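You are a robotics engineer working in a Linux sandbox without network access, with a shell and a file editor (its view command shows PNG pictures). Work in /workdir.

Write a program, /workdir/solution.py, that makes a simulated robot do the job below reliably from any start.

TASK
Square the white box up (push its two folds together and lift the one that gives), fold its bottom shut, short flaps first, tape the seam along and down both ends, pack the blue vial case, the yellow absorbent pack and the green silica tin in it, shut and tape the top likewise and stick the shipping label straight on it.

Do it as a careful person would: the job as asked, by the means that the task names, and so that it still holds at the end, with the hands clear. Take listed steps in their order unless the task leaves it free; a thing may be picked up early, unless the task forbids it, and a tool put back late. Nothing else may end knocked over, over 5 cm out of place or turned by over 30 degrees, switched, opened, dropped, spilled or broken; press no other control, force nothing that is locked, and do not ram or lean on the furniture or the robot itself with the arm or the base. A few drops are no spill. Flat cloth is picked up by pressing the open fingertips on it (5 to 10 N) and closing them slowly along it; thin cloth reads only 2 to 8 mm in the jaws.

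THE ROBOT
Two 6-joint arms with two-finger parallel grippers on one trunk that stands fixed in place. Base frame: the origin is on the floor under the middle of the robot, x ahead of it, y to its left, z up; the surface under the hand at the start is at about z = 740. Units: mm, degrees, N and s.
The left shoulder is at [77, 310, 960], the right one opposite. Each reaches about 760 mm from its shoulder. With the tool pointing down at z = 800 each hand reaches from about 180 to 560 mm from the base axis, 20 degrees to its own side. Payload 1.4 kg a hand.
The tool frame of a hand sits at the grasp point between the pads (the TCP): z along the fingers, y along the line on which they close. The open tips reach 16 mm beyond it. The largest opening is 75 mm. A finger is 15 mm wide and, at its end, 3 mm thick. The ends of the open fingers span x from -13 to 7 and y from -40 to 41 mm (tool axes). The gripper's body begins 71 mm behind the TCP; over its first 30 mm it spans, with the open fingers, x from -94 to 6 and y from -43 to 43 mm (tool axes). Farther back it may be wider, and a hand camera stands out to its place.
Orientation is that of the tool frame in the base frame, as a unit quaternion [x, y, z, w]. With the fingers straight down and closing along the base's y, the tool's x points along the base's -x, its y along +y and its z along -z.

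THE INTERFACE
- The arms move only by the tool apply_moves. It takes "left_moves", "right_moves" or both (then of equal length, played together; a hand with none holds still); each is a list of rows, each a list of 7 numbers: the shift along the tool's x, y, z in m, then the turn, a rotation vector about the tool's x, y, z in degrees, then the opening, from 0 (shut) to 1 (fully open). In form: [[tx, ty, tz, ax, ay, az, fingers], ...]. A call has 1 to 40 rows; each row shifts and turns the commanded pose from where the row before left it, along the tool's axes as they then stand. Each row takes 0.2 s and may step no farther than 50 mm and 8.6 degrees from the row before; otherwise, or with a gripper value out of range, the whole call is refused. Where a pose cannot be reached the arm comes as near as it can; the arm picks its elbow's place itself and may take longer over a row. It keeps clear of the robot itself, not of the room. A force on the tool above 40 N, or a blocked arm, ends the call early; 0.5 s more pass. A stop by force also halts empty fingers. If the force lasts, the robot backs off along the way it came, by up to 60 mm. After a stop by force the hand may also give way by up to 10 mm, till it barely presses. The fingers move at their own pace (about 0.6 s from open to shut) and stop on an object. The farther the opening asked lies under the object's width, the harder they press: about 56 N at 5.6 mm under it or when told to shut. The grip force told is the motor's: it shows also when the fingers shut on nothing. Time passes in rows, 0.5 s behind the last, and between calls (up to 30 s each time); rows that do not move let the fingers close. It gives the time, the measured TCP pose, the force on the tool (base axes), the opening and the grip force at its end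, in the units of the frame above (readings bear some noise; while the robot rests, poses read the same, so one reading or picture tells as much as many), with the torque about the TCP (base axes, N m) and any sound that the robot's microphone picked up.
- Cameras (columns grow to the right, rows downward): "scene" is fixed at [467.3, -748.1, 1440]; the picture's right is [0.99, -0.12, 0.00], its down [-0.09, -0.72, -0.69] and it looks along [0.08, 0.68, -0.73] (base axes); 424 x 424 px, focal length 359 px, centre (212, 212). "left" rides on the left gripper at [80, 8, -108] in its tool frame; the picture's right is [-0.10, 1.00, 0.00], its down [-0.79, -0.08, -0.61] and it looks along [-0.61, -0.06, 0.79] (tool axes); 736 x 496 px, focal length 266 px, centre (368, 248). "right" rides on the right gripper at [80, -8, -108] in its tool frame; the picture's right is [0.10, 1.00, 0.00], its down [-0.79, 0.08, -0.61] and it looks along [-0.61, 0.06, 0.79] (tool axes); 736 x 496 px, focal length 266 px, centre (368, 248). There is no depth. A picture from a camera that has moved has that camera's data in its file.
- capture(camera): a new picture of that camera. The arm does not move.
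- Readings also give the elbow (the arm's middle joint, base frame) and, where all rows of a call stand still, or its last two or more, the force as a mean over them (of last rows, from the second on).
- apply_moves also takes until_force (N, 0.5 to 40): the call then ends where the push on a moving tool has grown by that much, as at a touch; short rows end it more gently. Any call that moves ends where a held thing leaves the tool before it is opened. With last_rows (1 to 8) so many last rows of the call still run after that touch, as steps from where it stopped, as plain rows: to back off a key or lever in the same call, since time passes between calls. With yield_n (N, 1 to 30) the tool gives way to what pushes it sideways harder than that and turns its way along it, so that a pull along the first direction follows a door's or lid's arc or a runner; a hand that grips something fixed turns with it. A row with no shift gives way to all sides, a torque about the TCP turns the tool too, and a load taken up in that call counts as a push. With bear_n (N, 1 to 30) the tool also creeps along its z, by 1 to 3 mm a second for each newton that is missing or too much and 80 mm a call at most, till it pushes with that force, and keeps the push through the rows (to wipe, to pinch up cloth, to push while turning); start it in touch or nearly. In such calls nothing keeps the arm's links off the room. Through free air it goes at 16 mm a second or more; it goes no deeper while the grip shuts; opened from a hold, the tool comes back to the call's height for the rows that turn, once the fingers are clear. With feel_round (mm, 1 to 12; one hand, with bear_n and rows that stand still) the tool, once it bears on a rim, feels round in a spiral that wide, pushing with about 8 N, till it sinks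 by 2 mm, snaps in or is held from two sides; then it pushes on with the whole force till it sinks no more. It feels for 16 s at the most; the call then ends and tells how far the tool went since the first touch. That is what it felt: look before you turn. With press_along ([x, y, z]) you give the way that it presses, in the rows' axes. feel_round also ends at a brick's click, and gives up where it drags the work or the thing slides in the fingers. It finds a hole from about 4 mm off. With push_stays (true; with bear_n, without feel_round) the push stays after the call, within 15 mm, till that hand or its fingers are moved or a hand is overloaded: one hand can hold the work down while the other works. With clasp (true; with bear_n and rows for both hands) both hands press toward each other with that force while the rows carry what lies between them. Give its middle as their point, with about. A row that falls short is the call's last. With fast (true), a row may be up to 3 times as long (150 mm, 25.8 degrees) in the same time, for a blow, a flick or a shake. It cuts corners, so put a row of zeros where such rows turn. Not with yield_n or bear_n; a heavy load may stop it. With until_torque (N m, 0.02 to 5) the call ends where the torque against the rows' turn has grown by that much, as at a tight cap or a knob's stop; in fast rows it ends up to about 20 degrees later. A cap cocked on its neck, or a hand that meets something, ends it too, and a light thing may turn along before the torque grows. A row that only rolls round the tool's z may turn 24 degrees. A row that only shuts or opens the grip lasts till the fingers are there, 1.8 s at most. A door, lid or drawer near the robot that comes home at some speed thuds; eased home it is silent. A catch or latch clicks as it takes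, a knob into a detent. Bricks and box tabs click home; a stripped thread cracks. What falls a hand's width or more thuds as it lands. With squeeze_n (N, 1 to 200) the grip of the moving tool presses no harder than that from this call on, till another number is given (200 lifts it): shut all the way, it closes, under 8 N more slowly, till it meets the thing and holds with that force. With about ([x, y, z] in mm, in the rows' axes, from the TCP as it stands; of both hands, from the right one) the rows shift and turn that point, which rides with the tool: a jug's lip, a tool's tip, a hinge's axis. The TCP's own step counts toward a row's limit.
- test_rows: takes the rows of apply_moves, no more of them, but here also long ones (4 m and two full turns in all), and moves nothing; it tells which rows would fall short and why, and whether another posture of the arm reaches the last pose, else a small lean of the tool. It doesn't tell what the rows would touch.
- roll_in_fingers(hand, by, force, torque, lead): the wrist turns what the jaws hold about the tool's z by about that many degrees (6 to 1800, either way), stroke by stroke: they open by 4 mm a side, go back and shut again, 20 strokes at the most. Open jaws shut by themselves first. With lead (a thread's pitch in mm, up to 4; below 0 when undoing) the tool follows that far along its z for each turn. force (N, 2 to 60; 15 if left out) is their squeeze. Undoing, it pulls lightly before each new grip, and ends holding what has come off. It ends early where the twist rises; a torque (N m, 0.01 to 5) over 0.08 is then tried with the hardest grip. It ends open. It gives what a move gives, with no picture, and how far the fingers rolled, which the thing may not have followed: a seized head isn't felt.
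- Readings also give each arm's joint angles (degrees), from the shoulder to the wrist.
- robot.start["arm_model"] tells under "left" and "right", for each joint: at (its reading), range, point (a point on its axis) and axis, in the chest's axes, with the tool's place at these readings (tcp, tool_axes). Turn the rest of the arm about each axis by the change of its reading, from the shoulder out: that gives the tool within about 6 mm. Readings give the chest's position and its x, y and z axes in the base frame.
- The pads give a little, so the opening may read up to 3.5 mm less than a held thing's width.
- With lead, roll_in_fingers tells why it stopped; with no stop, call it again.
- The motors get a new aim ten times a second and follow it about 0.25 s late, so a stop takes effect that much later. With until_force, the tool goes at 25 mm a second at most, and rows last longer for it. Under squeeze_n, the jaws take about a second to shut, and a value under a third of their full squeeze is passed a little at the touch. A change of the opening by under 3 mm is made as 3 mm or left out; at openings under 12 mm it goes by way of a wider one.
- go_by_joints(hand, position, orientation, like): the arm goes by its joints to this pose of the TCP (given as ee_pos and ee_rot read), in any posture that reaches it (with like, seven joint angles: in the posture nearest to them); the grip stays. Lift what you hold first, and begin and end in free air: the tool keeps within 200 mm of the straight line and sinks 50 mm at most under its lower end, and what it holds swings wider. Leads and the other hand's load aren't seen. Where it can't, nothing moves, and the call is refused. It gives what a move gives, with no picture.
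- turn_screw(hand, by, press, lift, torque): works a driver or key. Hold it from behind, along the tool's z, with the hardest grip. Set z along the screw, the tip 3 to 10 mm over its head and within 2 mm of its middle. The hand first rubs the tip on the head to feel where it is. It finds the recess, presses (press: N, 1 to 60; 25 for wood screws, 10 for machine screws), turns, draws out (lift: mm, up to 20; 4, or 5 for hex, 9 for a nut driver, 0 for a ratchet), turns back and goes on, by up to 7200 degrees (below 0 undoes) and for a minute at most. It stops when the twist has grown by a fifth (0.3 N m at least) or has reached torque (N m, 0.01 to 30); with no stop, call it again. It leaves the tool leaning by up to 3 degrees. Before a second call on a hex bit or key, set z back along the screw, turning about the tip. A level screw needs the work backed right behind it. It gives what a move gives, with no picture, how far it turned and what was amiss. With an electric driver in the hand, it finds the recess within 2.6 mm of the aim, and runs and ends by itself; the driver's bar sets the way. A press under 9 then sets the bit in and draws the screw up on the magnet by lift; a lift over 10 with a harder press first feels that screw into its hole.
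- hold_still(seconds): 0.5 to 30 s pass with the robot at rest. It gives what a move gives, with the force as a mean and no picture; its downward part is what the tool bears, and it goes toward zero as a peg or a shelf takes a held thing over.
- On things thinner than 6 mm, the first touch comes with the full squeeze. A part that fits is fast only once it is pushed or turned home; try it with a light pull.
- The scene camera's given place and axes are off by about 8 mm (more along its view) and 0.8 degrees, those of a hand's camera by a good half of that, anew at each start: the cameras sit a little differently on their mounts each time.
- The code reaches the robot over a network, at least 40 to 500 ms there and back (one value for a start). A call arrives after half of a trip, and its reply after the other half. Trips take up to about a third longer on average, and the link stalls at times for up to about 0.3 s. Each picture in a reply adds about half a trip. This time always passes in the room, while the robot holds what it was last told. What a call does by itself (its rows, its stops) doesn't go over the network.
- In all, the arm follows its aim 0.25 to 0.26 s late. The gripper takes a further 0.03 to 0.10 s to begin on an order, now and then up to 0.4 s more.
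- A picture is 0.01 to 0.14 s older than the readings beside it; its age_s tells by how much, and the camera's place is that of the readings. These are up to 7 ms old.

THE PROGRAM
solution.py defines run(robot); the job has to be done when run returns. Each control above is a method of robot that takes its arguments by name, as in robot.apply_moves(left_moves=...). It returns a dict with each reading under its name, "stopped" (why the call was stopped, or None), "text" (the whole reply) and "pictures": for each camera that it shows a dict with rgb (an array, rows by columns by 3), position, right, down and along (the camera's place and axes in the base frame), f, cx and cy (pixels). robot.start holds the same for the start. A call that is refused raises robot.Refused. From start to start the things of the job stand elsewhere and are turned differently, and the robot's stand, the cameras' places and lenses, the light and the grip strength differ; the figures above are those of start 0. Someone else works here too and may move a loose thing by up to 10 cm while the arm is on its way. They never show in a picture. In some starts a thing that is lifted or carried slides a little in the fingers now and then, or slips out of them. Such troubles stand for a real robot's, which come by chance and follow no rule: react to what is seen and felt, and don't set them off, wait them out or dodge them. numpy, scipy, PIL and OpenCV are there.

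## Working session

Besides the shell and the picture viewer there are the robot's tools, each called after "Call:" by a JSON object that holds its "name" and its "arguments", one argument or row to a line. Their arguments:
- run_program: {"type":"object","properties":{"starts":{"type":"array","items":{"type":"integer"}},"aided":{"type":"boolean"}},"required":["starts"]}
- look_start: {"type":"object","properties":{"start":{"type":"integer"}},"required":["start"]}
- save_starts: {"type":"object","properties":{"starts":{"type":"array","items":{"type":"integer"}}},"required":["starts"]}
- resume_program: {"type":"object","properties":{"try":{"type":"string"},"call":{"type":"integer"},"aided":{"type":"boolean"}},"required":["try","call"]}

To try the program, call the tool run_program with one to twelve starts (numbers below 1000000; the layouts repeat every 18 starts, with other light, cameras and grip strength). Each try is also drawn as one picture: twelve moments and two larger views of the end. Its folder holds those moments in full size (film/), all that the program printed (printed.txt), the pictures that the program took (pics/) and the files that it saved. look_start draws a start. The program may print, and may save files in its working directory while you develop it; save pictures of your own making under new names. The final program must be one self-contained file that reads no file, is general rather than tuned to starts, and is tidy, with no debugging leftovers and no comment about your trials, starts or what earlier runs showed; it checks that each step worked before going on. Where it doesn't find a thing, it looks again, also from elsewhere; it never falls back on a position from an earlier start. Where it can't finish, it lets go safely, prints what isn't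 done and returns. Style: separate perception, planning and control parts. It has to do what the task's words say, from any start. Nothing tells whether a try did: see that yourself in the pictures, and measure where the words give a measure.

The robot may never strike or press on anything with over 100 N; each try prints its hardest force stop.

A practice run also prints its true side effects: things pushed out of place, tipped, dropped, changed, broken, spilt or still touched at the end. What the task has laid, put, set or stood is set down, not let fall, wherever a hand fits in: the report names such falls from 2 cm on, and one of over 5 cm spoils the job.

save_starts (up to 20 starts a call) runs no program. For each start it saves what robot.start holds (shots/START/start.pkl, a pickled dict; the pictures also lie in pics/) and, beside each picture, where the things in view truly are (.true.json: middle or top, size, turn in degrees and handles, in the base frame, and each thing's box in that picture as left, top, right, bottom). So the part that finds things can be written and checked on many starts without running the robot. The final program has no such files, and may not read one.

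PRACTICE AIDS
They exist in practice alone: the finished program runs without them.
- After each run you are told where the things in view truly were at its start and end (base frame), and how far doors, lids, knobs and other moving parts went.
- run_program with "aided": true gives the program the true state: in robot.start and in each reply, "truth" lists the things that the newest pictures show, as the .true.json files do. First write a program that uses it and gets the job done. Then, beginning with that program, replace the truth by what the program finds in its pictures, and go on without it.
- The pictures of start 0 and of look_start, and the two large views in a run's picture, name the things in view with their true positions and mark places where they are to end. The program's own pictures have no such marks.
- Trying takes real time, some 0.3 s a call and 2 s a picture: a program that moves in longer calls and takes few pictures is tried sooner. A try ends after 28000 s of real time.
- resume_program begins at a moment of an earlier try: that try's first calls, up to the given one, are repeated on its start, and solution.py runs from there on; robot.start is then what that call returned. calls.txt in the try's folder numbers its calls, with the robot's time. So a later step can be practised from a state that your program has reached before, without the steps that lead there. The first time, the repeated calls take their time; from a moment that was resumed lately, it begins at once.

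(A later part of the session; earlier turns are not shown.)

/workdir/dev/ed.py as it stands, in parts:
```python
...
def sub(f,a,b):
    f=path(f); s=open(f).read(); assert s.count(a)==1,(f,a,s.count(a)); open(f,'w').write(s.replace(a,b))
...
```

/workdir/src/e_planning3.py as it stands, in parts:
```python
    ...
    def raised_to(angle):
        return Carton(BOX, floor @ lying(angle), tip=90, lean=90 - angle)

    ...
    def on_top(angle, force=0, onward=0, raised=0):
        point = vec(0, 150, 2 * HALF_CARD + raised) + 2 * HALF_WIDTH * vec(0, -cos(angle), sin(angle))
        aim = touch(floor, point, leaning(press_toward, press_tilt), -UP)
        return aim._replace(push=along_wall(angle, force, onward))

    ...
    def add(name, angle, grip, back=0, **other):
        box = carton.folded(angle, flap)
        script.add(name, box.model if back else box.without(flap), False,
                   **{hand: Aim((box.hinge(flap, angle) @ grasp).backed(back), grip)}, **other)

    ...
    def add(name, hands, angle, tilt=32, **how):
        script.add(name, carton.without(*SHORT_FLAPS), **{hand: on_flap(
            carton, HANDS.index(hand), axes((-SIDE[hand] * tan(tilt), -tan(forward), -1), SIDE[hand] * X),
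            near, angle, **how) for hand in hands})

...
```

```bash
cd /workdir; ls; wc -l src/*.py; diff -r src src_142 | head -200
```

```text
__pycache__
dev
pics
runs
shots
solution.py
src
src_114
src_122
src_132
src_136
src_138
src_142
start0
v
   210 src/a_geometry.py
    85 src/b_shapes.py
   303 src/c_models.py
   637 src/d_perception.py
   117 src/e_planning.py
   239 src/e_planning2.py
   577 src/e_planning3.py
   225 src/f_control.py
   607 src/g_job.py
  3000 total
diff -r src/e_planning3.py src_142/e_planning3.py
104,107c104,106
<         left_toward=(-115, -90, -50), left_tilt=(20, 28, 36), right_lean=(15, 18, 26), right_forward=(5, 14, 30),
<         press_toward=(-120, -50, 10), press_tilt=(10, 22, 42))
< def opening(box, height, left_toward, left_tilt, right_lean, right_forward, press_toward, press_tilt):
<     """One open finger of the right hand pushes its fold toward the other and carries it up.
---
>         left_toward=(-115, -90, -50), left_tilt=(20, 28, 36), right_lean=(15, 18, 26), right_forward=(5, 14, 30))
> def opening(box, height, left_toward, left_tilt, right_lean, right_forward):
>     """One open finger of the right hand pushes its fold toward the other and carries it up by friction.
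109,110c108,109
<     The fold gives only if that finger is on the upper layer alone and the left hand's on the lower
<     one. The left hand then draws the top well past square, so that it springs back to about square.
---
>     It takes the walls well past square, so that they spring back to about square. The fold gives
>     only if that finger is on the upper layer alone and the left hand's on the lower one.
118,120d116
<     def along_wall(angle, force, onward=0):
<         return floor.R @ rot_x(-angle) @ vec(0, force, onward)
< 
128c124
<         return Aim(floor @ placing(tip, point, R), 1.0, push, tip)
---
>         return Aim(floor @ placing(tip, point, R), 1.0, floor.R @ push, tip)
130,133c126,127
<     def on_top(angle, force=0, onward=0, raised=0):
<         point = vec(0, 150, 2 * HALF_CARD + raised) + 2 * HALF_WIDTH * vec(0, -cos(angle), sin(angle))
<         aim = touch(floor, point, leaning(press_toward, press_tilt), -UP)
<         return aim._replace(push=along_wall(angle, force, onward))
---
>     def fold(angle, force, raised=0):
>         return finger(angle, 0, 3.5 + raised, vec(0, cos(angle), -sin(angle)) * force)
140c134
<         script.add("take", left=stop(force), right=finger(start, gap, height, along_wall(0, force)))
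---
>         script.add("take", left=stop(force), right=finger(start, gap, height, Y * force))
143,144c137
<             script.add("lift" if angle < 50 else "raise", left=stop(force * cos(angle)),
<                        right=finger(angle, 0, 3.5, along_wall(angle, force)))
---
>             script.add("lift" if angle < 50 else "raise", left=stop(force * cos(angle)), right=fold(angle, force))
147,155c140,144
<     script.add("above", raised_to(85).model, False, left=on_top(85, raised=25))
<     for force, onward in ((0, 0), (10, 2)):
<         script.add("press", left=on_top(85, force, onward))
<     for gap, z in ((0, 4), (15, 45)):
<         script.add("draw", right=finger(85, gap, z))
<     for angle, force, onward in ((95, 10, 3), (108, 8, 3), (120, 6, 3), (132, 5, 3), (141, 5, 2), (128, 5, 0),
<                                  (112, 5, 0), (96, 3, 0)):
<         script.add("draw", raised_to(angle).model if angle == 141 else None, left=on_top(angle, force, onward))
<     script.add("draw", left=on_top(90, raised=35))
---
>     script.add("rest", raised_to(135).model, left=REST["left"])
>     script.add("shear", right=fold(105, 8))
>     for angle, force, raised in ((120, 6, 0), (132, 5, 0), (141, 5, 0), (128, 4, 0), (112, 2, 0),
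>                                  (96, 0, 0), (84, 0, 12), (84, 0, 40)):
>         script.add("over", right=fold(angle, force, raised))
diff -r src/g_job.py src_142/g_job.py
100,101c100
<                 with suppress(NoRoom):
<                     self.shift(name, plan.place)
---
>                 self.shift(name, plan.place)
106c105
<         raise NoRoom(f"no room can be made to work on the {name}")
---
>         raise Trouble(f"no room can be made to work on the {name}")
311,316c310,314
<         self.travel(left=script["above"][0].aims["left"])
<         self.arms.follow(script["press"], 6)
<         if self.arms.miss("left")[2] < -11:
<             raise Trouble("the top of the box has not come up")
<         self.arms.follow(script["draw"], 6)
<         self.travel(**REST)
---
>         self.travel(left=REST["left"])
>         self.arms.follow(script["shear"], 6)
>         if self.arms.miss("right")[2] < -7:
>             raise Trouble("the finger has come off the fold")
>         self.arms.follow(script["over"], 6)
```

```bash
cd /workdir; sed -n 1,175p src/e_planning3.py
```

```text
# --- the recipes ----------------------------------------------------------------------

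X, Y = EYE[0], EYE[1]
END_WALL = HALF_LENGTH + HALF_CARD


def resting(hand, outward=0.0):
    return Aim(tool_at(hand, mirrored(hand, (outward - 10, -25, 125, 45, 10, 0))), 1.0)


REST = {hand: resting(hand) for hand in HANDS}


def touch(frame, point, R, into, force=0.0, grip=0.0, down=0.0):
    """The fingertips at a point of a frame, leading with the corner that meets the surface first."""
    x, y, _ = np.tanh(4 * into @ R)
    at = vec(9 * x - 3, 3 * y * (grip == 0), 16)
    return Aim(frame @ placing(at, vec(*point), R), grip, frame.R @ into * force - UP * down, at)


def both(aim_of):
    """An aim for each hand, from its side."""
    return {hand: aim_of(SIDE[hand]) for hand in HANDS}


def way(start, goal, bow=0.0, count=4):
    """Places from a start to a goal, on a line that may bow toward the robot or away."""
    shares = np.arange(1, count + 1) / count
    return [start.toward(goal, share).shifted(X * bow * sin(180 * share)) for share in shares]


def past(start, goal, by, turned_by):
    """A place a little beyond a goal, for a thing that trails the fingers."""
    ahead = goal.p - start.p
    return Frame(goal.p + by * ahead / (np.linalg.norm(ahead) + 3),
                 goal.R @ rot_z(turned_by * np.tanh((goal.yaw - start.yaw) / 3)))


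def lying(angle):
    """The place of the box in that of the flat box, when its short walls have come up by an angle."""
    return level(0, 75 - HALF_WIDTH * cos(angle), 90, 0)


def flattened(box):
    """The flat box, also of one that has been opened and has sprung back."""
    return box if box.name == FLAT else Thing(FLAT, box.place @ lying(90 - box.lean).inverse)


@recipe(tilt=(0, 14, 40), apart=(60, 110, 150), near=(-40, 10, 60), bow=(-60, 0, 60))
def dragging(box, goal, tilt, apart, near, bow):
    """Two fingertips press the box flat and slide it over the table."""
    def press(place, height, force=0, toward=None):
        def aim(side):
            point = vec(-near, apart * side, 11 + height)
            aim = touch(Frame(), place @ point, leaning(-25 * side, tilt, -25 * side), -UP, force)
            drag = (toward or place) @ point - place @ point
            return aim._replace(push=aim.push + drag / (np.linalg.norm(drag) + 1) * force * 0.6)
        return both(aim)

    script, flat, clear = Script(), flattened(box), 45 if box.name == FLAT else 30 + 150 * cos(box.lean)
    beyond = past(flat.place, flattened(box.at(goal)).place, 8, 2.5)
    places = [flat.place, *way(flat.place, beyond, bow)]
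    script.add("ready", box.model, **press(flat.place, clear))
    for force in (0, 5):
        script.add("take", flat.model, **press(flat.place, 0, force))
    for place, toward in zip(places, [*places[1:], beyond]):
        script.add("shift", flat.at(place).model, **press(place, 0, 5, toward))
    for height in (0, clear):
        script.add("leave", **press(beyond, height))
    return script


@recipe(left_toward=(-110, -50, -10), left_tilt=(20, 45, 70), right_toward=(10, 55, 120), right_tilt=(20, 42, 70),
        left_roll=(-100, 0, 100), right_roll=(-100, 0, 100), follow=(0, 0.5, 1), near=(-25, 0, 25),
        up=(-15, 10, 30), bow=(-60, 0, 60))
def shifting(carton, goal, left_toward, left_tilt, right_toward, right_tilt, left_roll, right_roll,
             follow, near, up, bow):
    """Two fingertips, one on each end wall, slide the box over the table."""
    lean = {SIDE["left"]: leaning(left_toward, left_tilt, left_toward + left_roll),
            SIDE["right"]: leaning(right_toward, right_tilt, right_toward + right_roll)}

    def hold(place, gap, force=0, raised=0):
        middle = (carton.place.yaw + goal.yaw) / 2
        turn = rot_z(follow * (place.yaw - middle) + (middle - 90) / 2 - place.yaw)
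        point = vec(0, near, carton.attitude.p[2] + up + raised) - X * up * sin(carton.lean) * sin(carton.tip)
        return both(lambda side: touch(place, point + X * side * (END_WALL + gap), turn @ lean[side], -side * X, force))

    script, beyond = Script(), past(carton.place, goal, 5, 2.5 * (carton.tip != 90))
    script.add("ready", carton.solid, **hold(carton.place, 28, raised=10))
    script.add("take", carton.solid, **hold(carton.place, 0))
    for place in (carton.place, *way(carton.place, beyond, bow)):
        script.add("shift", carton.at(place).solid, **hold(place, 0, 8))
    script.add("leave", **hold(beyond, 0))
    script.add("leave", carton.at(goal).solid, **hold(goal, 28, raised=10))
    return script


SLACK, UPPER_LAYER = 8.0, 10.2


@recipe(station=((450, 500, 560), (-260, -100, 100), (-25, 0, 25)),
        left_toward=(-115, -90, -50), left_tilt=(20, 28, 36), right_lean=(15, 18, 26), right_forward=(5, 14, 30),
        press_toward=(-120, -50, 10), press_tilt=(10, 22, 42))
def opening(box, height, left_toward, left_tilt, right_lean, right_forward, press_toward, press_tilt):
    """One open finger of the right hand pushes its fold toward the other and carries it up.

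    The fold gives only if that finger is on the upper layer alone and the left hand's on the lower
    one. The left hand then draws the top well past square, so that it springs back to about square.
    """
    start = 0 if box.name == FLAT else 90 - box.lean
    floor = flattened(box).place @ Frame(Y * SLACK)

    def raised_to(angle):
        return Carton(BOX, floor @ lying(angle), tip=90, lean=90 - angle)

    def along_wall(angle, force, onward=0):
        return floor.R @ rot_x(-angle) @ vec(0, force, onward)

    def stop(force=0, down=6, back=0, raised=0):
        point = (0, 185 + back, raised + 6 * sin(left_tilt))
        return touch(floor, point, leaning(left_toward, left_tilt), -Y, force, down=down)

    def finger(angle, gap, z, push=ZERO):
        R, tip = axes((tan(right_forward), tan(right_lean), -1), (-1, 0.15, 0)), vec(6, -FULL_OPENING / 2, 16)
        point = vec(0, -35 - 150 * cos(angle) - gap, 150 * sin(angle) + z)
        return Aim(floor @ placing(tip, point, R), 1.0, push, tip)

    def on_top(angle, force=0, onward=0, raised=0):
        point = vec(0, 150, 2 * HALF_CARD + raised) + 2 * HALF_WIDTH * vec(0, -cos(angle), sin(angle))
        aim = touch(floor, point, leaning(press_toward, press_tilt), -UP)
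        return aim._replace(push=along_wall(angle, force, onward))

    script, away = Script(), SLACK + 14
    script.add("ready", box.model, left=stop(0, 0, 0, 35), right=finger(start, away, 40))
    script.add("sound", box.model, left=stop(0, 0), right=finger(start, away, min(height, 1)))
    script.add("sound", left=stop(), right=finger(start, away, min(height, 1), -4 * UP))
    for gap, force in ((12, 0), (-6, 0), (0, 10 * (start < 15))):
        script.add("take", left=stop(force), right=finger(start, gap, height, along_wall(0, force)))
    for angle, force in ((9, 12), (9, 28), (16, 22), (28, 14), (45, 9), (60, 8), (75, 8), (90, 8)):
        if angle > start:
            script.add("lift" if angle < 50 else "raise", left=stop(force * cos(angle)),
                       right=finger(angle, 0, 3.5, along_wall(angle, force)))
    script.add("clear", raised_to(90).model, left=stop(0, 0, 8, 0))
    script.add("clear", raised_to(90).model, left=stop(0, 0, 20, 40))
    script.add("above", raised_to(85).model, False, left=on_top(85, raised=25))
    for force, onward in ((0, 0), (10, 2)):
        script.add("press", left=on_top(85, force, onward))
    for gap, z in ((0, 4), (15, 45)):
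        script.add("draw", right=finger(85, gap, z))
    for angle, force, onward in ((95, 10, 3), (108, 8, 3), (120, 6, 3), (132, 5, 3), (141, 5, 2), (128, 5, 0),
                                 (112, 5, 0), (96, 3, 0)):
        script.add("draw", raised_to(angle).model if angle == 141 else None, left=on_top(angle, force, onward))
    script.add("draw", left=on_top(90, raised=35))
    script.result = raised_to(85)
    return script.then(standing_up(script.result, y=np.clip(script.result.place.p[1], -100, 60)))


reopening = opening.given(height=-6).at(((450, 500, 560), (-240, -80, 110), (65, 90, 115)))


@recipe(station=((470, 510, 570), (-170, -20, 130), (65, 90, 115)),
        x=(380, 402, 470), y=(-170, -10, 130), yaw=(62, 90, 118), pitch=(7, 15, 22), last=(14, 19, 27),
        lift=(25, 45, 70), up=(-8, 6, 25), deep=(17, 23, 34))
def standing_up(carton, x, y, yaw, pitch, last, lift, up, deep, sole=1.0):
    """Both hands pinch the short flaps that face the robot and turn that end up.

    The wrists cannot turn all the way, so the box is rested on an edge, at the height called its sole,
    and the flaps swing in a light grip for the last part.
    """
    grasp = axes((0, sin(pitch), -cos(pitch)), Y)

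    def pinch(box, grip, back=0, raised=0, turn=0):
        between_hands = Frame((-up * sin(box.lean), -up * cos(box.lean), SHORT_HINGE + FLAP - deep + back),
```

```bash
cd /workdir; cat src/e_planning2.py; sed -n 1,120p src/e_planning.py
```

```text
# --- scripts, and how they are fitted to the table ------------------------------------

# The aims of the hands, the model of the thing that they work on, whether the fingers may touch
# it, the model of a thing that the first of the hands carries, and whether the pose is binding.
Pose = namedtuple("Pose", "aims worked touching carried binding")
Plan = namedtuple("Plan", "values place script worst in_the_way")
# An arm's shape: whole, in two parts, and as the robot takes it to be; its shortfalls toward
# its joints' limits and the table, and those toward the things that stand about.
Posture = namedtuple("Posture", "shape fingers rest as_told strain nearness")
# A shortfall is 0 where there is ample room and 10 where there is none left.
AMPLE, BEARABLE = 4.0, 7.5


class Script(dict):
    """Named runs of poses. A hand that has no aim in a pose stays where it is."""

    def add(self, name, worked=None, touching=True, carried=None, **aims):
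        self.setdefault(name, []).append(Pose(aims, worked, touching, carried, True))

    def then(self, following):
        """Makes the place at which this script ends suit the one that is to follow."""
        self["then"] = [pose._replace(binding=False) for pose in following.poses[::2]]
        return self

    @property
    def poses(self):
        aims, poses = {}, []
        for pose in (pose for run in self.values() for pose in run):
            aims = {**pose.aims, **{hand: aim for hand, aim in aims.items() if hand not in pose.aims}}
            poses.append(pose._replace(aims=aims))
        return poses

    @property
    def sweep(self):
        """Balls for all that moves."""
        groups = []
        for pose in self.poses:
            groups += [arm_shape(hand, joints_at(hand, aim.tool), aim.grip) for hand, aim in pose.aims.items()]
            groups += [bulk(model) for model in (pose.worked, pose.carried) if model]
        return balls(*groups)


class Recipe:
    """Writes a script for things from free values: ranges as (least, usual, most), choices as lists."""

    def __init__(self, write, free, station=None, values=()):
        self.write, self.free, self.station, self.values = write, free, station, dict(values)

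    def __call__(self, *things, **values):
        usual = {name: free[0] if isinstance(free, list) else free[1] for name, free in self.free.items()}
        return self.write(*things, **{**usual, **self.values, **values})

    def given(self, **values):
        """The same recipe with these values settled."""
        free = {name: free for name, free in self.free.items() if name not in values}
        return Recipe(self.write, free, self.station, {**self.values, **values})

    def like(self, values):
        """The same recipe with these values as its usual ones."""
        free = {name: (free[0], values[name], free[2]) if isinstance(free, tuple)
                else sorted(free, key=lambda choice: choice != values[name]) for name, free in self.free.items()}
        return Recipe(self.write, free, self.station, self.values)

    def at(self, station):
        return Recipe(self.write, self.free, station, self.values)

    def here(self):
        return self.at(None)


def recipe(station=None, **free):
    """A station holds the ranges of x, y and yaw within which the thing may be shifted first."""
    return lambda write: Recipe(write, free, station)


def bulk(model):
    return balls((model.edges[::2], 2.0), (model.skin[::3], 2.0))


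def shortfall(room, wanted):
    return 10 * np.maximum(1 - np.asarray(room) / wanted, 0)


class Planner:
    """Tunes a recipe till its poses are within reach and clear of what stands about."""

    def __init__(self, bench, offsets, thing, *also_handled):
        self.bench, self.offsets, self.thing, self.also_handled = bench, offsets, thing, also_handled
        handled = [one.name for one in (thing, *also_handled)]
        others = [other for other in bench.things.values() if other.name not in handled]
        groups = [bench.fixtures] + [other.model.blocks for other in others]
        self.names = np.array(["fixtures"] + [other.name for other in others])
        self.blocks = [b for group in groups for b in group]
        self.firsts = np.cumsum([0] + [len(group) for group in groups[:-1]])
        self.already = np.max([self._crowding(one.model) for one in (thing, *also_handled)], axis=0)
        self._postures = {}

    def plan(self, recipe, movable=(), content_with=AMPLE):
        """A plan for the thing where it stands if that will do, and round the movable items if that can be."""
        plan = self._plan_at(recipe, None, movable)
        if plan.worst > content_with and recipe.station:
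            shifted = self._plan_at(recipe, recipe.station, movable)
            if shifted.worst < plan.worst - 2 * (plan.worst < BEARABLE):
                plan = shifted
        if plan.worst > BEARABLE:
            raise NoRoom(f"there is no room to work on the {self.thing.name}")
        return plan

    def _plan_at(self, recipe, station, movable):
        plan = self._tune(recipe, station, movable)
        if plan.worst < BEARABLE and plan.in_the_way:
            around = self._tune(recipe.like(plan.values), station, ())
            if around.worst < AMPLE:
                return around
        return plan

    def _tune(self, recipe, station, movable):
        ranges = {name: free for name, free in recipe.free.items() if isinstance(free, tuple)}
        choices = {name: free for name, free in recipe.free.items() if isinstance(free, list)}
        choices = [dict(zip(choices, chosen)) for chosen in product(*choices.values())]
        low, usual, high = np.array([*ranges.values(), *(station or ())], float).reshape(-1, 3).T
        scale, fixed = (high - low) / 4, ~np.isin(self.names, list(movable))
        low, high = (low - usual) / scale, (high - usual) / scale

        def weigh(steps, chosen):
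            numbers = usual + steps * scale
            values = {**dict(zip(ranges, numbers)), **chosen}
            place = level(*numbers[-3:]) if station else None
            script = recipe(self.thing.at(place or self.thing.place), *self.also_handled, **values)
            own, others = self.shortfalls(script)
            misfit = np.concatenate([own.ravel(), others[:, fixed].ravel()])
            in_the_way = self.names[~fixed & (others.max(0) > AMPLE)].tolist()
            return np.concatenate([misfit, 0.7 * steps]), Plan(values, place, script, misfit.max(), in_the_way)

        def best(starts, count):
            return sorted(starts, key=lambda start: np.linalg.norm(weigh(*start)[0]))[:count]

        def starts():
            yield from best([(0 * usual, chosen) for chosen in choices], 2)
            yield from best([(0.8 * RANDOM.uniform(low, high), choices[k % len(choices)])
                             for k in range(5 * len(usual))], 8)

        plans = []
        for steps, chosen in starts():
            if len(usual):
                steps = descend(lambda steps: weigh(steps, chosen)[0], steps, low, high)
            plans.append(weigh(steps, chosen)[1])
            good_enough = min(AMPLE + 0.8 * (len(plans) - 1), BEARABLE - 0.5)
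            if min(plan.worst for plan in plans) < good_enough or recipe.station and not station:
                break
        return min(plans, key=lambda plan: plan.worst)

    def _nearness(self, shape, wanted):
        return shortfall(np.minimum.reduceat(gaps(shape, self.blocks), self.firsts), wanted)

    def _crowding(self, model):
        """How far a thing comes too near to each part of the others and, last, to the table's edge."""
        inset = self.bench.inset(model.edges[model.edges[:, 2] < TABLE + 14]).min(initial=99)
        return np.append(shortfall(gaps(bulk(model), self.blocks), 22), shortfall(inset + 35, 35))

    def _posture(self, hand, aim):
        key = hand, aim.grip, aim.tool.p.tobytes(), aim.tool.R.tobytes(), aim.push.tobytes()
        if key not in self._postures:
            if len(self._postures) > 1000:
                self._postures.clear()
            q, told = joints_at(hand, aim.tool), told_joints(hand, aim, self.offsets[hand])
            shape = arm_shape(hand, q, aim.grip)
            fingers, rest = (Balls(*(part[(shape.radii == 0) == kind] for part in shape)) for kind in (True, False))
            margin = min(joint_margin(q), joint_margin(told) + 1)
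            self._postures[key] = Posture(
                shape, fingers, rest, guarded(hand, told, arm_shape(hand, told, aim.grip)),
                shortfall((margin, gaps(rest, [self.bench.table])[0]), (12, 14)), self._nearness(shape, 20))
        return self._postures[key]

    def shortfalls(self, script):
        """For each pose: those of the hands at their work, and those toward each other thing."""
        own, others = [], []
        for pose in script.poses:
            mine, near = np.zeros(11), np.zeros((4, len(self.names)))
            arms = [self._posture(hand, aim) for hand, aim in pose.aims.items()]
            for k, arm in enumerate(arms):
                mine[4 * k:4 * k + 2], near[k] = arm.strain, arm.nearness
                if pose.worked:
                    mine[4 * k + 2] = shortfall(gaps(arm.rest, pose.worked.blocks).min(), 10)
                    mine[4 * k + 3] = shortfall(gaps(arm.fingers, pose.worked.blocks).min() + 11 * pose.touching, 8)
            if len(arms) == 2:
                room = gap_between(arms[0].as_told, arms[1].as_told)
                mine[8] = shortfall(min(room, gap_between(arms[0].shape, arms[1].shape)) if room < 70 else room, 30)
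            if pose.carried:
                near[2] = self._nearness(bulk(pose.carried), 16)
                if len(arms) == 2:
                    mine[9] = shortfall(gaps(arms[1].shape, pose.carried.blocks).min(), 14)
                elif pose.worked and not pose.touching:
                    mine[9] = shortfall(gaps(bulk(pose.carried), pose.worked.blocks).min(), 25)
            if pose.worked:
                crowding = np.maximum(self._crowding(pose.worked) - self.already, 0)
                near[3], mine[10] = np.maximum.reduceat(crowding[:-1], self.firsts), crowding[-1]
            own.append(mine if pose.binding else AMPLE * mine / (mine + 8))
            others.append(near if pose.binding else AMPLE * near / (near + 8))
        return np.array(own), np.vstack(others)

    def free_spot(self, hand, sweep):
        """A place for the thing within easy reach, well away from all else and from a sweep."""
        spots = GRID[::3, ::3].reshape(-1, 3)
        reach = np.linalg.norm((spots - arm_base(hand))[:, :2], axis=1)
        handy = (reach > 260) & (reach < 500) & (self.bench.inset(spots) > 45) & (spots[:, 1] < self.bench.left - 130)
        spots, reach = spots[handy], reach[handy]
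        low = sweep.centres[:, 2] - sweep.radii < TABLE + 60
        swept = (cdist(spots[:, :2], sweep.centres[low, :2]) - sweep.radii[low]).min(1, initial=999)
        beside = np.array([gaps(balls((spot + UP * 25, 0)), self.blocks).min() for spot in spots])
        worth = (np.minimum(swept, 110) + np.minimum(beside, 100) + 0.25 * np.minimum(SIDE[hand] * spots[:, 1], 450)
                 - 0.05 * np.linalg.norm(spots - self.thing.place.p, axis=1) - 0.6 * np.maximum(reach - 410, 0))
        size = self.thing.size[0] / 2
        worth[(swept < size + 20) | (beside < size + 20)] = -np.inf
        if np.isinf(worth.max(initial=-np.inf)):
            raise Trouble(f"there is no free place for the {self.thing.name}")
        return spots[worth.argmax()]


def descend(misfit, values, low, high):
    """The values between bounds, sought from the ones given, that make the sum of squared misfits small."""
    now = misfit(values)
    for _ in range(10):
        if np.abs(now).max() < 1.5:
            break
        slopes = np.column_stack([misfit(values + step * 0.05) - now for step in np.eye(len(values))]) / 0.05
        pull = -slopes.T @ now
        slopes[:, ((values <= low) & (pull < 0)) | ((values >= high) & (pull > 0))] = 0
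        trials = [np.clip(values - np.linalg.solve(slopes.T @ slopes + damping * np.eye(len(values)), slopes.T @ now),
                          low, high) for damping in (0.3, 5, 60, 800)]
        after, best = min(((misfit(trial), trial) for trial in trials), key=lambda pair: pair[0] @ pair[0])
        gain = now @ now - after @ after
        if gain > 0:
            values, now = best, after
        if gain < 1 + 0.03 * now @ now:
            break
    return values


# ======================================================================================
# Planning
# ======================================================================================

FINGERTIP = vec(0, 0, 15)
RANDOM = np.random.default_rng(0)

# Where a tool is to be, how far its fingers are open (None: as they are), and the force with
# which it is to push at a point of its own.
Aim = namedtuple("Aim", "tool grip push at", defaults=(None, ZERO, FINGERTIP))


def told_joints(hand, aim, offsets, burden=0.0):
    """The joint angles to command so that the tool is at its aim and pushes as it should."""
    q = joints_at(hand, aim.tool)
    torque = burden + (jacobian(hand, q, aim.tool @ aim.at).T @ aim.push if aim.push.any() else 0)
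    return q - offsets + np.degrees(torque / JOINT_STIFFNESS)


TRAVEL_GAP = 22.0
JOINT_STEP = 4.0
# What is asked of a way, strictest first: its gap, the turn of a joint within which it is to
# gain that gap from either end, and the number of tries at finding it.
DEMANDS = ((TRAVEL_GAP, 10, 60), (TRAVEL_GAP, 25, 60), (TRAVEL_GAP, 60, 300), (TRAVEL_GAP / 2, 60, 1200))


class Route:
    """Finds a way in joint space for one arm, round blocks and the other arm."""

    def __init__(self, hand, offsets, shape_at, blocks, other_arm, start, goal):
        self.hand, self.offsets, self.shape_at = hand, offsets, shape_at
        self.blocks, self.other_arm = blocks, other_arm
        self.start, self.goal = start, goal
        self.gap, self.ramp, _ = DEMANDS[0]
        self.ends = [(q, self.clearance(q)) for q in (start, goal)]
        self.margin = min(5.0, joint_margin(start - offsets), joint_margin(goal - offsets)) - 0.1

    def clearance(self, q):
        shape = self.shape_at(q)
        return min(gaps(shape, self.blocks).min(), gap_between(guarded(self.hand, q, shape), self.other_arm))

    def is_free(self, q):
        """Near its two ends the way may lie as close to things as the ends themselves do."""
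        needed = min(self.gap, *(gap - 2 + self.gap / self.ramp * np.abs(q - end).max() for end, gap in self.ends))
        return joint_margin(q - self.offsets) >= self.margin and joint_margin(q) > 0 and self.clearance(q) >= needed

    def is_open(self, a, b):
        return all(self.is_free(q) for q in joint_line(a, b, JOINT_STEP / 2)[::-1])

    def find(self):
        for self.gap, self.ramp, tries in DEMANDS:
            way = [self.start, self.goal] if self.is_open(self.start, self.goal) else self._search(tries)
            if way:
                return way
        raise Trouble(f"the {self.hand} arm finds no free way")

    def _search(self, tries):
        low, high = np.minimum(self.start, self.goal), np.maximum(self.start, self.goal)
        trees = [self._sprout(self.start), self._sprout(self.goal)]
        for attempt in range(tries):
            spread = 25 + attempt / 8
            target = np.clip(RANDOM.uniform(low - spread, high + spread), JOINT_LOW, JOINT_HIGH)
            one = self._grow(trees[attempt % 2], target, 8)
            two = self._grow(trees[1 - attempt % 2], one[-1], 200)
            if np.allclose(one[-1], two[-1]):
                way = one + two[-2::-1]
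                return self._shorten(way[::-1] if attempt % 2 else way)
        return None

    def _sprout(self, root):
        """A tree whose first branches lead the tool straight up, back and outward."""
        tool, tree = tool_at(self.hand, root), [[root]]
        ways_out = UP, -tool.R[:, 2], vec(0, SIDE[self.hand], 0)
        for direction in (*ways_out, *map(sum, combinations(ways_out, 2))):
            way = [root]
            for distance in range(10, 160, 10):
                q = joints_at(self.hand, tool.shifted(direction * distance))
                if np.abs(q - way[-1]).max() > 3 * JOINT_STEP or not self.is_free(q):
                    break
                way = way + [q]
                tree.append(way)
        return tree

    def _grow(self, tree, target, steps):
        """A tree is a list of ways from its root; the nearest one is led on toward the target."""
        way = min(tree, key=lambda w: np.linalg.norm(w[-1] - target))
        for q in joint_line(way[-1], target, JOINT_STEP * 0.75)[:steps]:
            if not self.is_free(q):
                break
            way = way + [q]
            tree.append(way)
        return way

    def _shorten(self, way):
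        short, at = [way[0]], 0
        while at < len(way) - 1:
            ahead = range(len(way) - 1, at + 1, -2)
            at = next((k for k in ahead if self.is_open(way[at], way[k])), at + 1)
            short.append(way[at])
        return short


def joint_line(a, b, step):
    return np.linspace(a, b, int(np.abs(b - a).max() / step) + 2)[1:]


def mirrored(hand, q):
    """A posture of the left arm, as this arm takes it."""
    side = SIDE[hand]
    return np.asarray(q, float) * vec(side, 1, 1, 1, side, side)


def leaning(toward, by, yaw=0.0):
    """The tool pointing down, turned by yaw, then leant so that it points toward a bearing."""
    return rot_z(toward) @ rot_y(-by) @ rot_z(yaw - toward) @ DOWN
```

```bash
cd /workdir; sed -n 1,360p src/g_job.py
```

```text
# ======================================================================================
# The job
# ======================================================================================

# Postures of the left arm from which its camera sees the table; the right arm mirrors them.
SURVEY = ((-29, -42, 145, 18, 24, -59), (-53, -42, 149, 23, -53, 20), (-25, 15, 95, 50, 0, -25),
          (14, 10, 95, 58, 0, 0), (16, 10, 104, 29, 63, 99), (-55, -15, 111, 70, -19, 95),
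          (30, 30, 103, 62, 60, -81), (-10, -25, 125, 45, 10, 0))
LOOKOUTS = (SURVEY[7], SURVEY[0], SURVEY[1], SURVEY[3])
UNKNOWN_TABLE = [block((900, 0, 790), (1280, 2000, 100)), block((900, 0, 900), (520, 2000, 400))]


class Worker:
    """Looks, makes room, and picks things up and puts them down."""

    def __init__(self, robot):
        self.arms = Arms(robot)
        self.eyes = Eyes(robot, self.arms)
        self.bench = Bench()
        self.things = self.bench.things
        self.homes = {}
        self.movable = set(ITEM_SIZE)

    @property
    def free_hands(self):
        return [hand for hand in HANDS if not self.arms.load[hand]]

    def named(self, names):
        return [self.things[name] for name in names]

    def travel(self, **goals):
        self.arms.travel([*self.bench.blocks(), self.bench.table, *self.bench.floor], **goals)

    def planner(self, *things):
        return Planner(self.bench, self.arms.offsets, *things)

    def survey(self):
        self.arms.anchor(*HANDS)
        views, readings = [], []
        for posture in SURVEY:
            self.arms.travel(TRUNK + UNKNOWN_TABLE, **postured(posture, HANDS))
            views += self.eyes.look(*(CAMERAS if posture in LOOKOUTS[::2] else HANDS))
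            readings += [self.arms.readings(hand) for hand in HANDS]
        self.eyes.calibrate(views, readings, self.bench)
        for name in (FLAT, *LOOSE):
            if name not in self.things:
                self.see(name)

    def lookouts(self):
        """Gives the views from where the hands are, and then those from one place after another."""
        yield self.eyes.look()
        for posture in LOOKOUTS:
            self.travel(**postured(posture, self.free_hands))
            yield self.eyes.look()

    def glance(self, name, views, *states):
        """Looks for a thing in some views, and tells whether it was found."""
        self.bench.review(views, name)
        return self.bench.find(name, views, states)

    def seek(self, name, *states):
        return any(self.glance(name, views, *states) for views in accumulate(self.lookouts()))

    def see(self, name, *states):
        if not self.seek(name, *states):
            if name in ITEM_SIZE:
                self.things.pop(name, None)
            raise Trouble(f"the {name} is not to be seen")
        return self.things[name]

    def moved_in(self, look):
        """The names of the things that a look shows to have left their places."""
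        before = dict(self.things)
        look()
        return [name for name, thing in self.things.items() if has_moved(before[name], thing)]

    def check_unmoved(self, look):
        moved = self.moved_in(look)
        if moved:
            raise Trouble(f"the {moved[0]} has been moved")

    def taped_share(self, points):
        """The share of some points on the box at which tape is seen."""
        for views in self.lookouts():
            share = share_coloured(points, "taped card", views, self.bench.blocks())
            if share is not None:
                return share
        raise Trouble("the work is not to be seen")

    def make_room(self, recipe, name, *also):
        """Moves what has to be moved for a recipe, and gives it with all its values settled."""
        content_with = AMPLE
        for _ in range(7):
            plan = self.planner(*self.named((name, *also))).plan(recipe, self.movable, content_with)
            if plan.in_the_way:
                self.set_aside(plan.in_the_way[0], plan.script.sweep)
            elif plan.place:
                with suppress(NoRoom):
                    self.shift(name, plan.place)
                content_with = BEARABLE - 1
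            else:
                return recipe.given(**plan.values)
            recipe = recipe.like(plan.values)
        raise NoRoom(f"no room can be made to work on the {name}")

    def prepare(self, recipe, *names):
        """Takes the hands to the first pose of a recipe, and gives it settled for the things as seen from there."""
        for _ in range(4):
            settled = self.make_room(recipe, *names)
            self.travel(**settled(*self.named(names))["ready"][0].aims)
            self.arms.anchor(*HANDS)
            if not self.moved_in(partial(self.see, names[-1])):
                self.travel(**settled(*self.named(names))["ready"][0].aims)
                return settled
        raise Trouble("things do not stay where they are")

    def script(self, recipe, *names):
        return self.prepare(recipe, *names)(*self.named(names))

    def shift(self, name, goal):
        recipe = dragging if name == FLAT or self.things[name].lean > 30 else shifting
        script = self.script(recipe.given(goal=goal), name)
        self.arms.follow(script["take"], 5)
        self.arms.follow(script["shift"], 7, 2)
        self.bench.put(self.things[name].at(goal))
        self.arms.follow(script["leave"])
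        self.see(name)

    def pick_up(self, name, hand, script):
        thing = self.things[name]
        self.arms.follow(script["near"], 10)
        self.check_unmoved(lambda: self.glance(name, self.eyes.look(hand, "scene")))
        self.arms.follow(script["take"], 10)
        self.arms.grip(thing.holding.squeeze, **{hand: 0.0})
        if not self.grips(hand, thing):
            raise Trouble(f"the {name} is not in the fingers")
        self.homes.setdefault(name, thing.place)
        self.arms.load[hand] = Load(thing, script.grasp)
        del self.things[name]
        self.arms.follow(script["lift"], 10)
        self.check_hold(hand)

    def grips(self, hand, thing):
        return abs(self.arms.width(hand) - thing.holding.width) < 7

    def check_hold(self, hand):
        thing = self.arms.load[hand].thing
        if not self.grips(hand, thing):
            raise Trouble(f"the {thing.name} has slipped from the fingers")

    def put_down(self, hand, place):
        """Sets what a hand carries down from just above a place, and lets go of it."""
        thing, grasp = self.arms.load[hand]
        self.arms.move(5, **{hand: place @ grasp})
        self.arms.load[hand] = None
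        self.bench.put(thing.at(place))
        self.arms.grip(**{hand: thing.holding.opening})
        self.arms.move(12, **{hand: (place @ grasp).backed(75)})

    def move_thing(self, name, hand, script):
        self.pick_up(name, hand, script)
        self.arms.follow(script["carry"], 20, 5)
        self.check_unmoved(lambda: self.bench.review(self.eyes.look(hand, "scene")))
        self.put_down(hand, script.result.place)
        self.see(name)

    def set_aside(self, name, sweep):
        """Moves an item out of the way of a sweep, or at least to where it can be gripped."""
        item, hand = self.things[name], nearer_hand(self.things[name])
        self.movable.discard(name)
        try:
            spot = self.planner(item).free_spot(hand, sweep)
            self.move_thing(name, hand, self.script(setting_aside.given(hand=hand, spot=spot), name))
        except NoRoom:
            script = self.script(drawing_in.given(hand=nearer_hand(self.things[name])), name)
            self.bench.put(script.result)
            self.arms.follow(script["draw"], 5)
            self.see(name)
        finally:
            self.movable.add(name)

    def put_back(self, hand):
        """Sets what a hand carries down where it was taken from."""
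        thing, grasp = self.arms.load[hand]
        self.travel(**{**REST, hand: (thing.place @ grasp).raised(60)})
        self.check_hold(hand)
        self.put_down(hand, thing.place)

    def let_go(self):
        """Frees both hands after a mishap and takes them to rest."""
        self.arms.relax(*HANDS)
        for hand in HANDS:
            if self.arms.load[hand] and not self.grips(hand, self.arms.load[hand].thing):
                self.arms.load[hand] = None
        for hand in self.free_hands:
            with suppress(Trouble):
                self.arms.withdraw(hand)
        for hand in HANDS:
            if self.arms.load[hand] and self.arms.load[hand].thing.name != LABEL:
                self.put_back(hand)
        self.travel(**REST)


def postured(posture, hands):
    return {hand: Aim(tool_at(hand, mirrored(hand, posture)), 1.0) for hand in hands}


def has_moved(before, after, by=16, turned_by=8):
    distance, angle = before.place.apart(after.place)
    return distance > by or before.on_side != after.on_side or not before.is_round and angle > turned_by


def nearer_hand(thing):
    return "left" if thing.place.p[1] > 0 else "right"


ATTEMPTS = 7


class Job(Worker):
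    """The steps of the task. Each can be taken up again from the state in which a mishap has left it."""

    def __init__(self, robot):
        super().__init__(robot)
        self.packed = {}

    def steps(self):
        return [("find the things", self.survey),
                ("square the box up", self.square_up),
                ("stand the box on end", self.stand_up),
                ("fold the bottom's short flaps in", self.fold_short),
                ("shut and tape the bottom", self.shut_and_tape),
                ("turn the box over", self.turn_over),
                *((f"pack the {name}", partial(self.pack, name)) for name in STOWAGE),
                ("fold the top's short flaps in", self.fold_short),
                ("shut and tape the top", self.shut_and_tape),
                ("put the tape gun back", self.return_gun),
                ("stick the label on", self.stick_label)]

    def persist(self, step):
        for attempt in range(ATTEMPTS):
            try:
                if attempt and self.things:
                    self.recover()
                return step()
            except Trouble as trouble:
                print(f"A try failed, as {trouble}.")
        raise Trouble(f"{ATTEMPTS} tries in a row failed")

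    def recover(self):
        """Frees the hands and finds out how the box stands and where things that were lost now are."""
        self.let_go()
        if FLAT in self.things and not self.seek(FLAT):
            self.bench.put(Carton(BOX, self.things.pop(FLAT).place @ lying(30), tip=90.0, lean=60.0))
        if BOX in self.things:
            self.see(BOX, *self.box.upsets)
        if GUN not in self.things:
            self.see(GUN)
        for name in set(ITEM_SIZE) - set(self.things) - set(self.packed):
            if self.seek(name) and BOX in self.things:
                if self.box.surrounds(self.things[name]):
                    self.packed[name] = self.things.pop(name)

    @property
    def box(self):
        return self.things[BOX]

    def change_box(self, **changes):
        self.bench.put(replace(self.box, **changes))

    def tip_of(self, hand):
        return self.arms.tool(hand) @ self.arms.aim[hand].at

    def lift_fold(self):
        """Brings the fold of the flat box half way up, and gives the script by which that goes on."""
        recipe = self.prepare(opening.given(height=UPPER_LAYER), FLAT)
        flat, height, wanted = self.things[FLAT], UPPER_LAYER + 2, UPPER_LAYER
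        self.arms.follow(recipe(flat)["sound"], 4)
        table = self.tip_of("right")[2]
        for _ in range(14):
            script = recipe(flat, height=height)
            self.arms.follow(script["take"], 4)
            reached, span = self.tip_of("right")[2] - table, self.tip_of("left") - self.tip_of("right")
            if self.arms.pushing("right") @ unit(span) < 5:
                self.arms.move(8, left=script["take"][0].aims["left"], right=script["ready"][0].aims["right"])
                height, wanted = height - 3, wanted - 0.7
                continue
            if -1.3 < reached - wanted < 0.8:
                self.arms.follow(script["lift"], 5)
                if np.linalg.norm(self.tip_of("left") - self.tip_of("right")) < np.linalg.norm(span) - 9:
                    self.things.pop(FLAT)
                    return script
                self.arms.follow(script["lift"][-2:2:-1] + script["take"][-1:], 5)
                wanted += 1.0
            self.arms.follow(script["take"][-2::-1], 5)
            height += wanted - reached
        raise Trouble("the fold does not give")

    def square_up(self):
        if FLAT in self.things:
            script = self.lift_fold()
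        elif self.box.lean > 30:
            script = self.script(reopening, BOX)
            self.arms.follow(script["sound"][:1] + script["take"] + script.get("lift", []), 4)
        else:
            return
        self.bench.put(script.result)
        self.arms.follow(script["raise"] + script["clear"], 5)
        self.travel(left=script["above"][0].aims["left"])
        self.arms.follow(script["press"], 6)
        if self.arms.miss("left")[2] < -11:
            raise Trouble("the top of the box has not come up")
        self.arms.follow(script["draw"], 6)
        self.travel(**REST)
        if self.see(BOX, *self.box.upsets[2:]).lean > 30:
            raise Trouble("the box has sprung back too far")

    def stand_up(self):
        self.square_up()
        if self.box.tip == 0:
            return
        recipe = self.prepare(standing_up, BOX)
        script = recipe(self.box, sole=12)
        self.arms.follow(script["take"], 8)
        self.arms.grip(25, left=0.0, right=0.0)
        self.arms.follow(script["turn"], 8, 2.5)
        self.arms.follow(script["rest"], 3)
        hanging = self.arms.borne()
        for sole in np.arange(8, -6, -1.5):
            script = recipe(self.box, sole=sole)
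            self.arms.follow(script["rest"], 3)
            if self.arms.borne() - hanging > 7:
                break
        self.arms.grip(3, left=0.0, right=0.0)
        self.arms.follow(script["swing"], 3)
        before = self.box
        self.bench.put(script.result)
        self.arms.grip(left=0.5, right=0.5)
        self.arms.follow(script["leave"], 10)
        if self.see(BOX, before).tip != 0:
            raise Trouble("the box has not stood up")

    def lay_down(self):
        script, before = self.script(laying_down, BOX), self.box
        self.arms.follow(script["take"], 4)
        self.arms.follow(script["turn"], 6)
        self.bench.put(script.result)
        self.arms.follow(script["leave"], 4)
        if self.see(BOX, before).tip != 90:
            raise Trouble("the box has not lain down")

    def turn_over(self):
        if not self.box.bottom_shut:
            self.change_box(tip=180.0, lean=0.0, flaps=UPRIGHT, bottom_shut=True)
        if self.box.tip == 180:
            self.lay_down()
        self.stand_up()
```

```bash
cd /workdir; export OMP_NUM_THREADS=1; cat > dev/t.py <<'E'
from ed import *
sub('e_planning3.py','script.add("above", raised_to(85).model, False, left=on_top(85, raised=25))','script.add("above", raised_to(85).model, left=on_top(85, raised=25))')
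E
cat dev/ed.py; PYTHONPATH=dev python dev/t.py; grep -n '"above", raised_to' src/e_planning3.py; cat dev/dry1.py; ls runs | tail -30
```

```text
def path(f): return '/workdir/src/'+f.replace('src/','').replace('.py','')+'.py'
def sub(f,a,b):
    f=path(f); s=open(f).read(); assert s.count(a)==1,(f,a,s.count(a)); open(f,'w').write(s.replace(a,b))
def cut(f,a,b,new):
    f=path(f); s=open(f).read(); assert s.count(a)==1,(f,a,s.count(a)); i=s.index(a); j=s.index(b,i) if b else len(s); open(f,'w').write(s[:i]+new+s[j:])
147:    script.add("above", raised_to(85).model, left=on_top(85, raised=25))
"""dry1.py LAST layouts: dry job up to step LAST"""
import sys
LASTSTEP=int(sys.argv.pop(1))
exec(open('/workdir/dev/dry.py').read().replace("[1:]:\n            print('=='","[1:LASTSTEP]:\n            print('=='"))
136_start96
136_start97
136_start98
136_start99
137_start104
138_start105
138_start108
138_start109
138_start110
138_start111
138_start112
138_start113
138_start114
138_start122
138_start123
138_start124
138_start125
139_start122
140_start122
141_start122
142_start104
142_start105
142_start110
142_start122
142_start123
142_start140
143_start123
144_start123
145_start123
146_start123
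```

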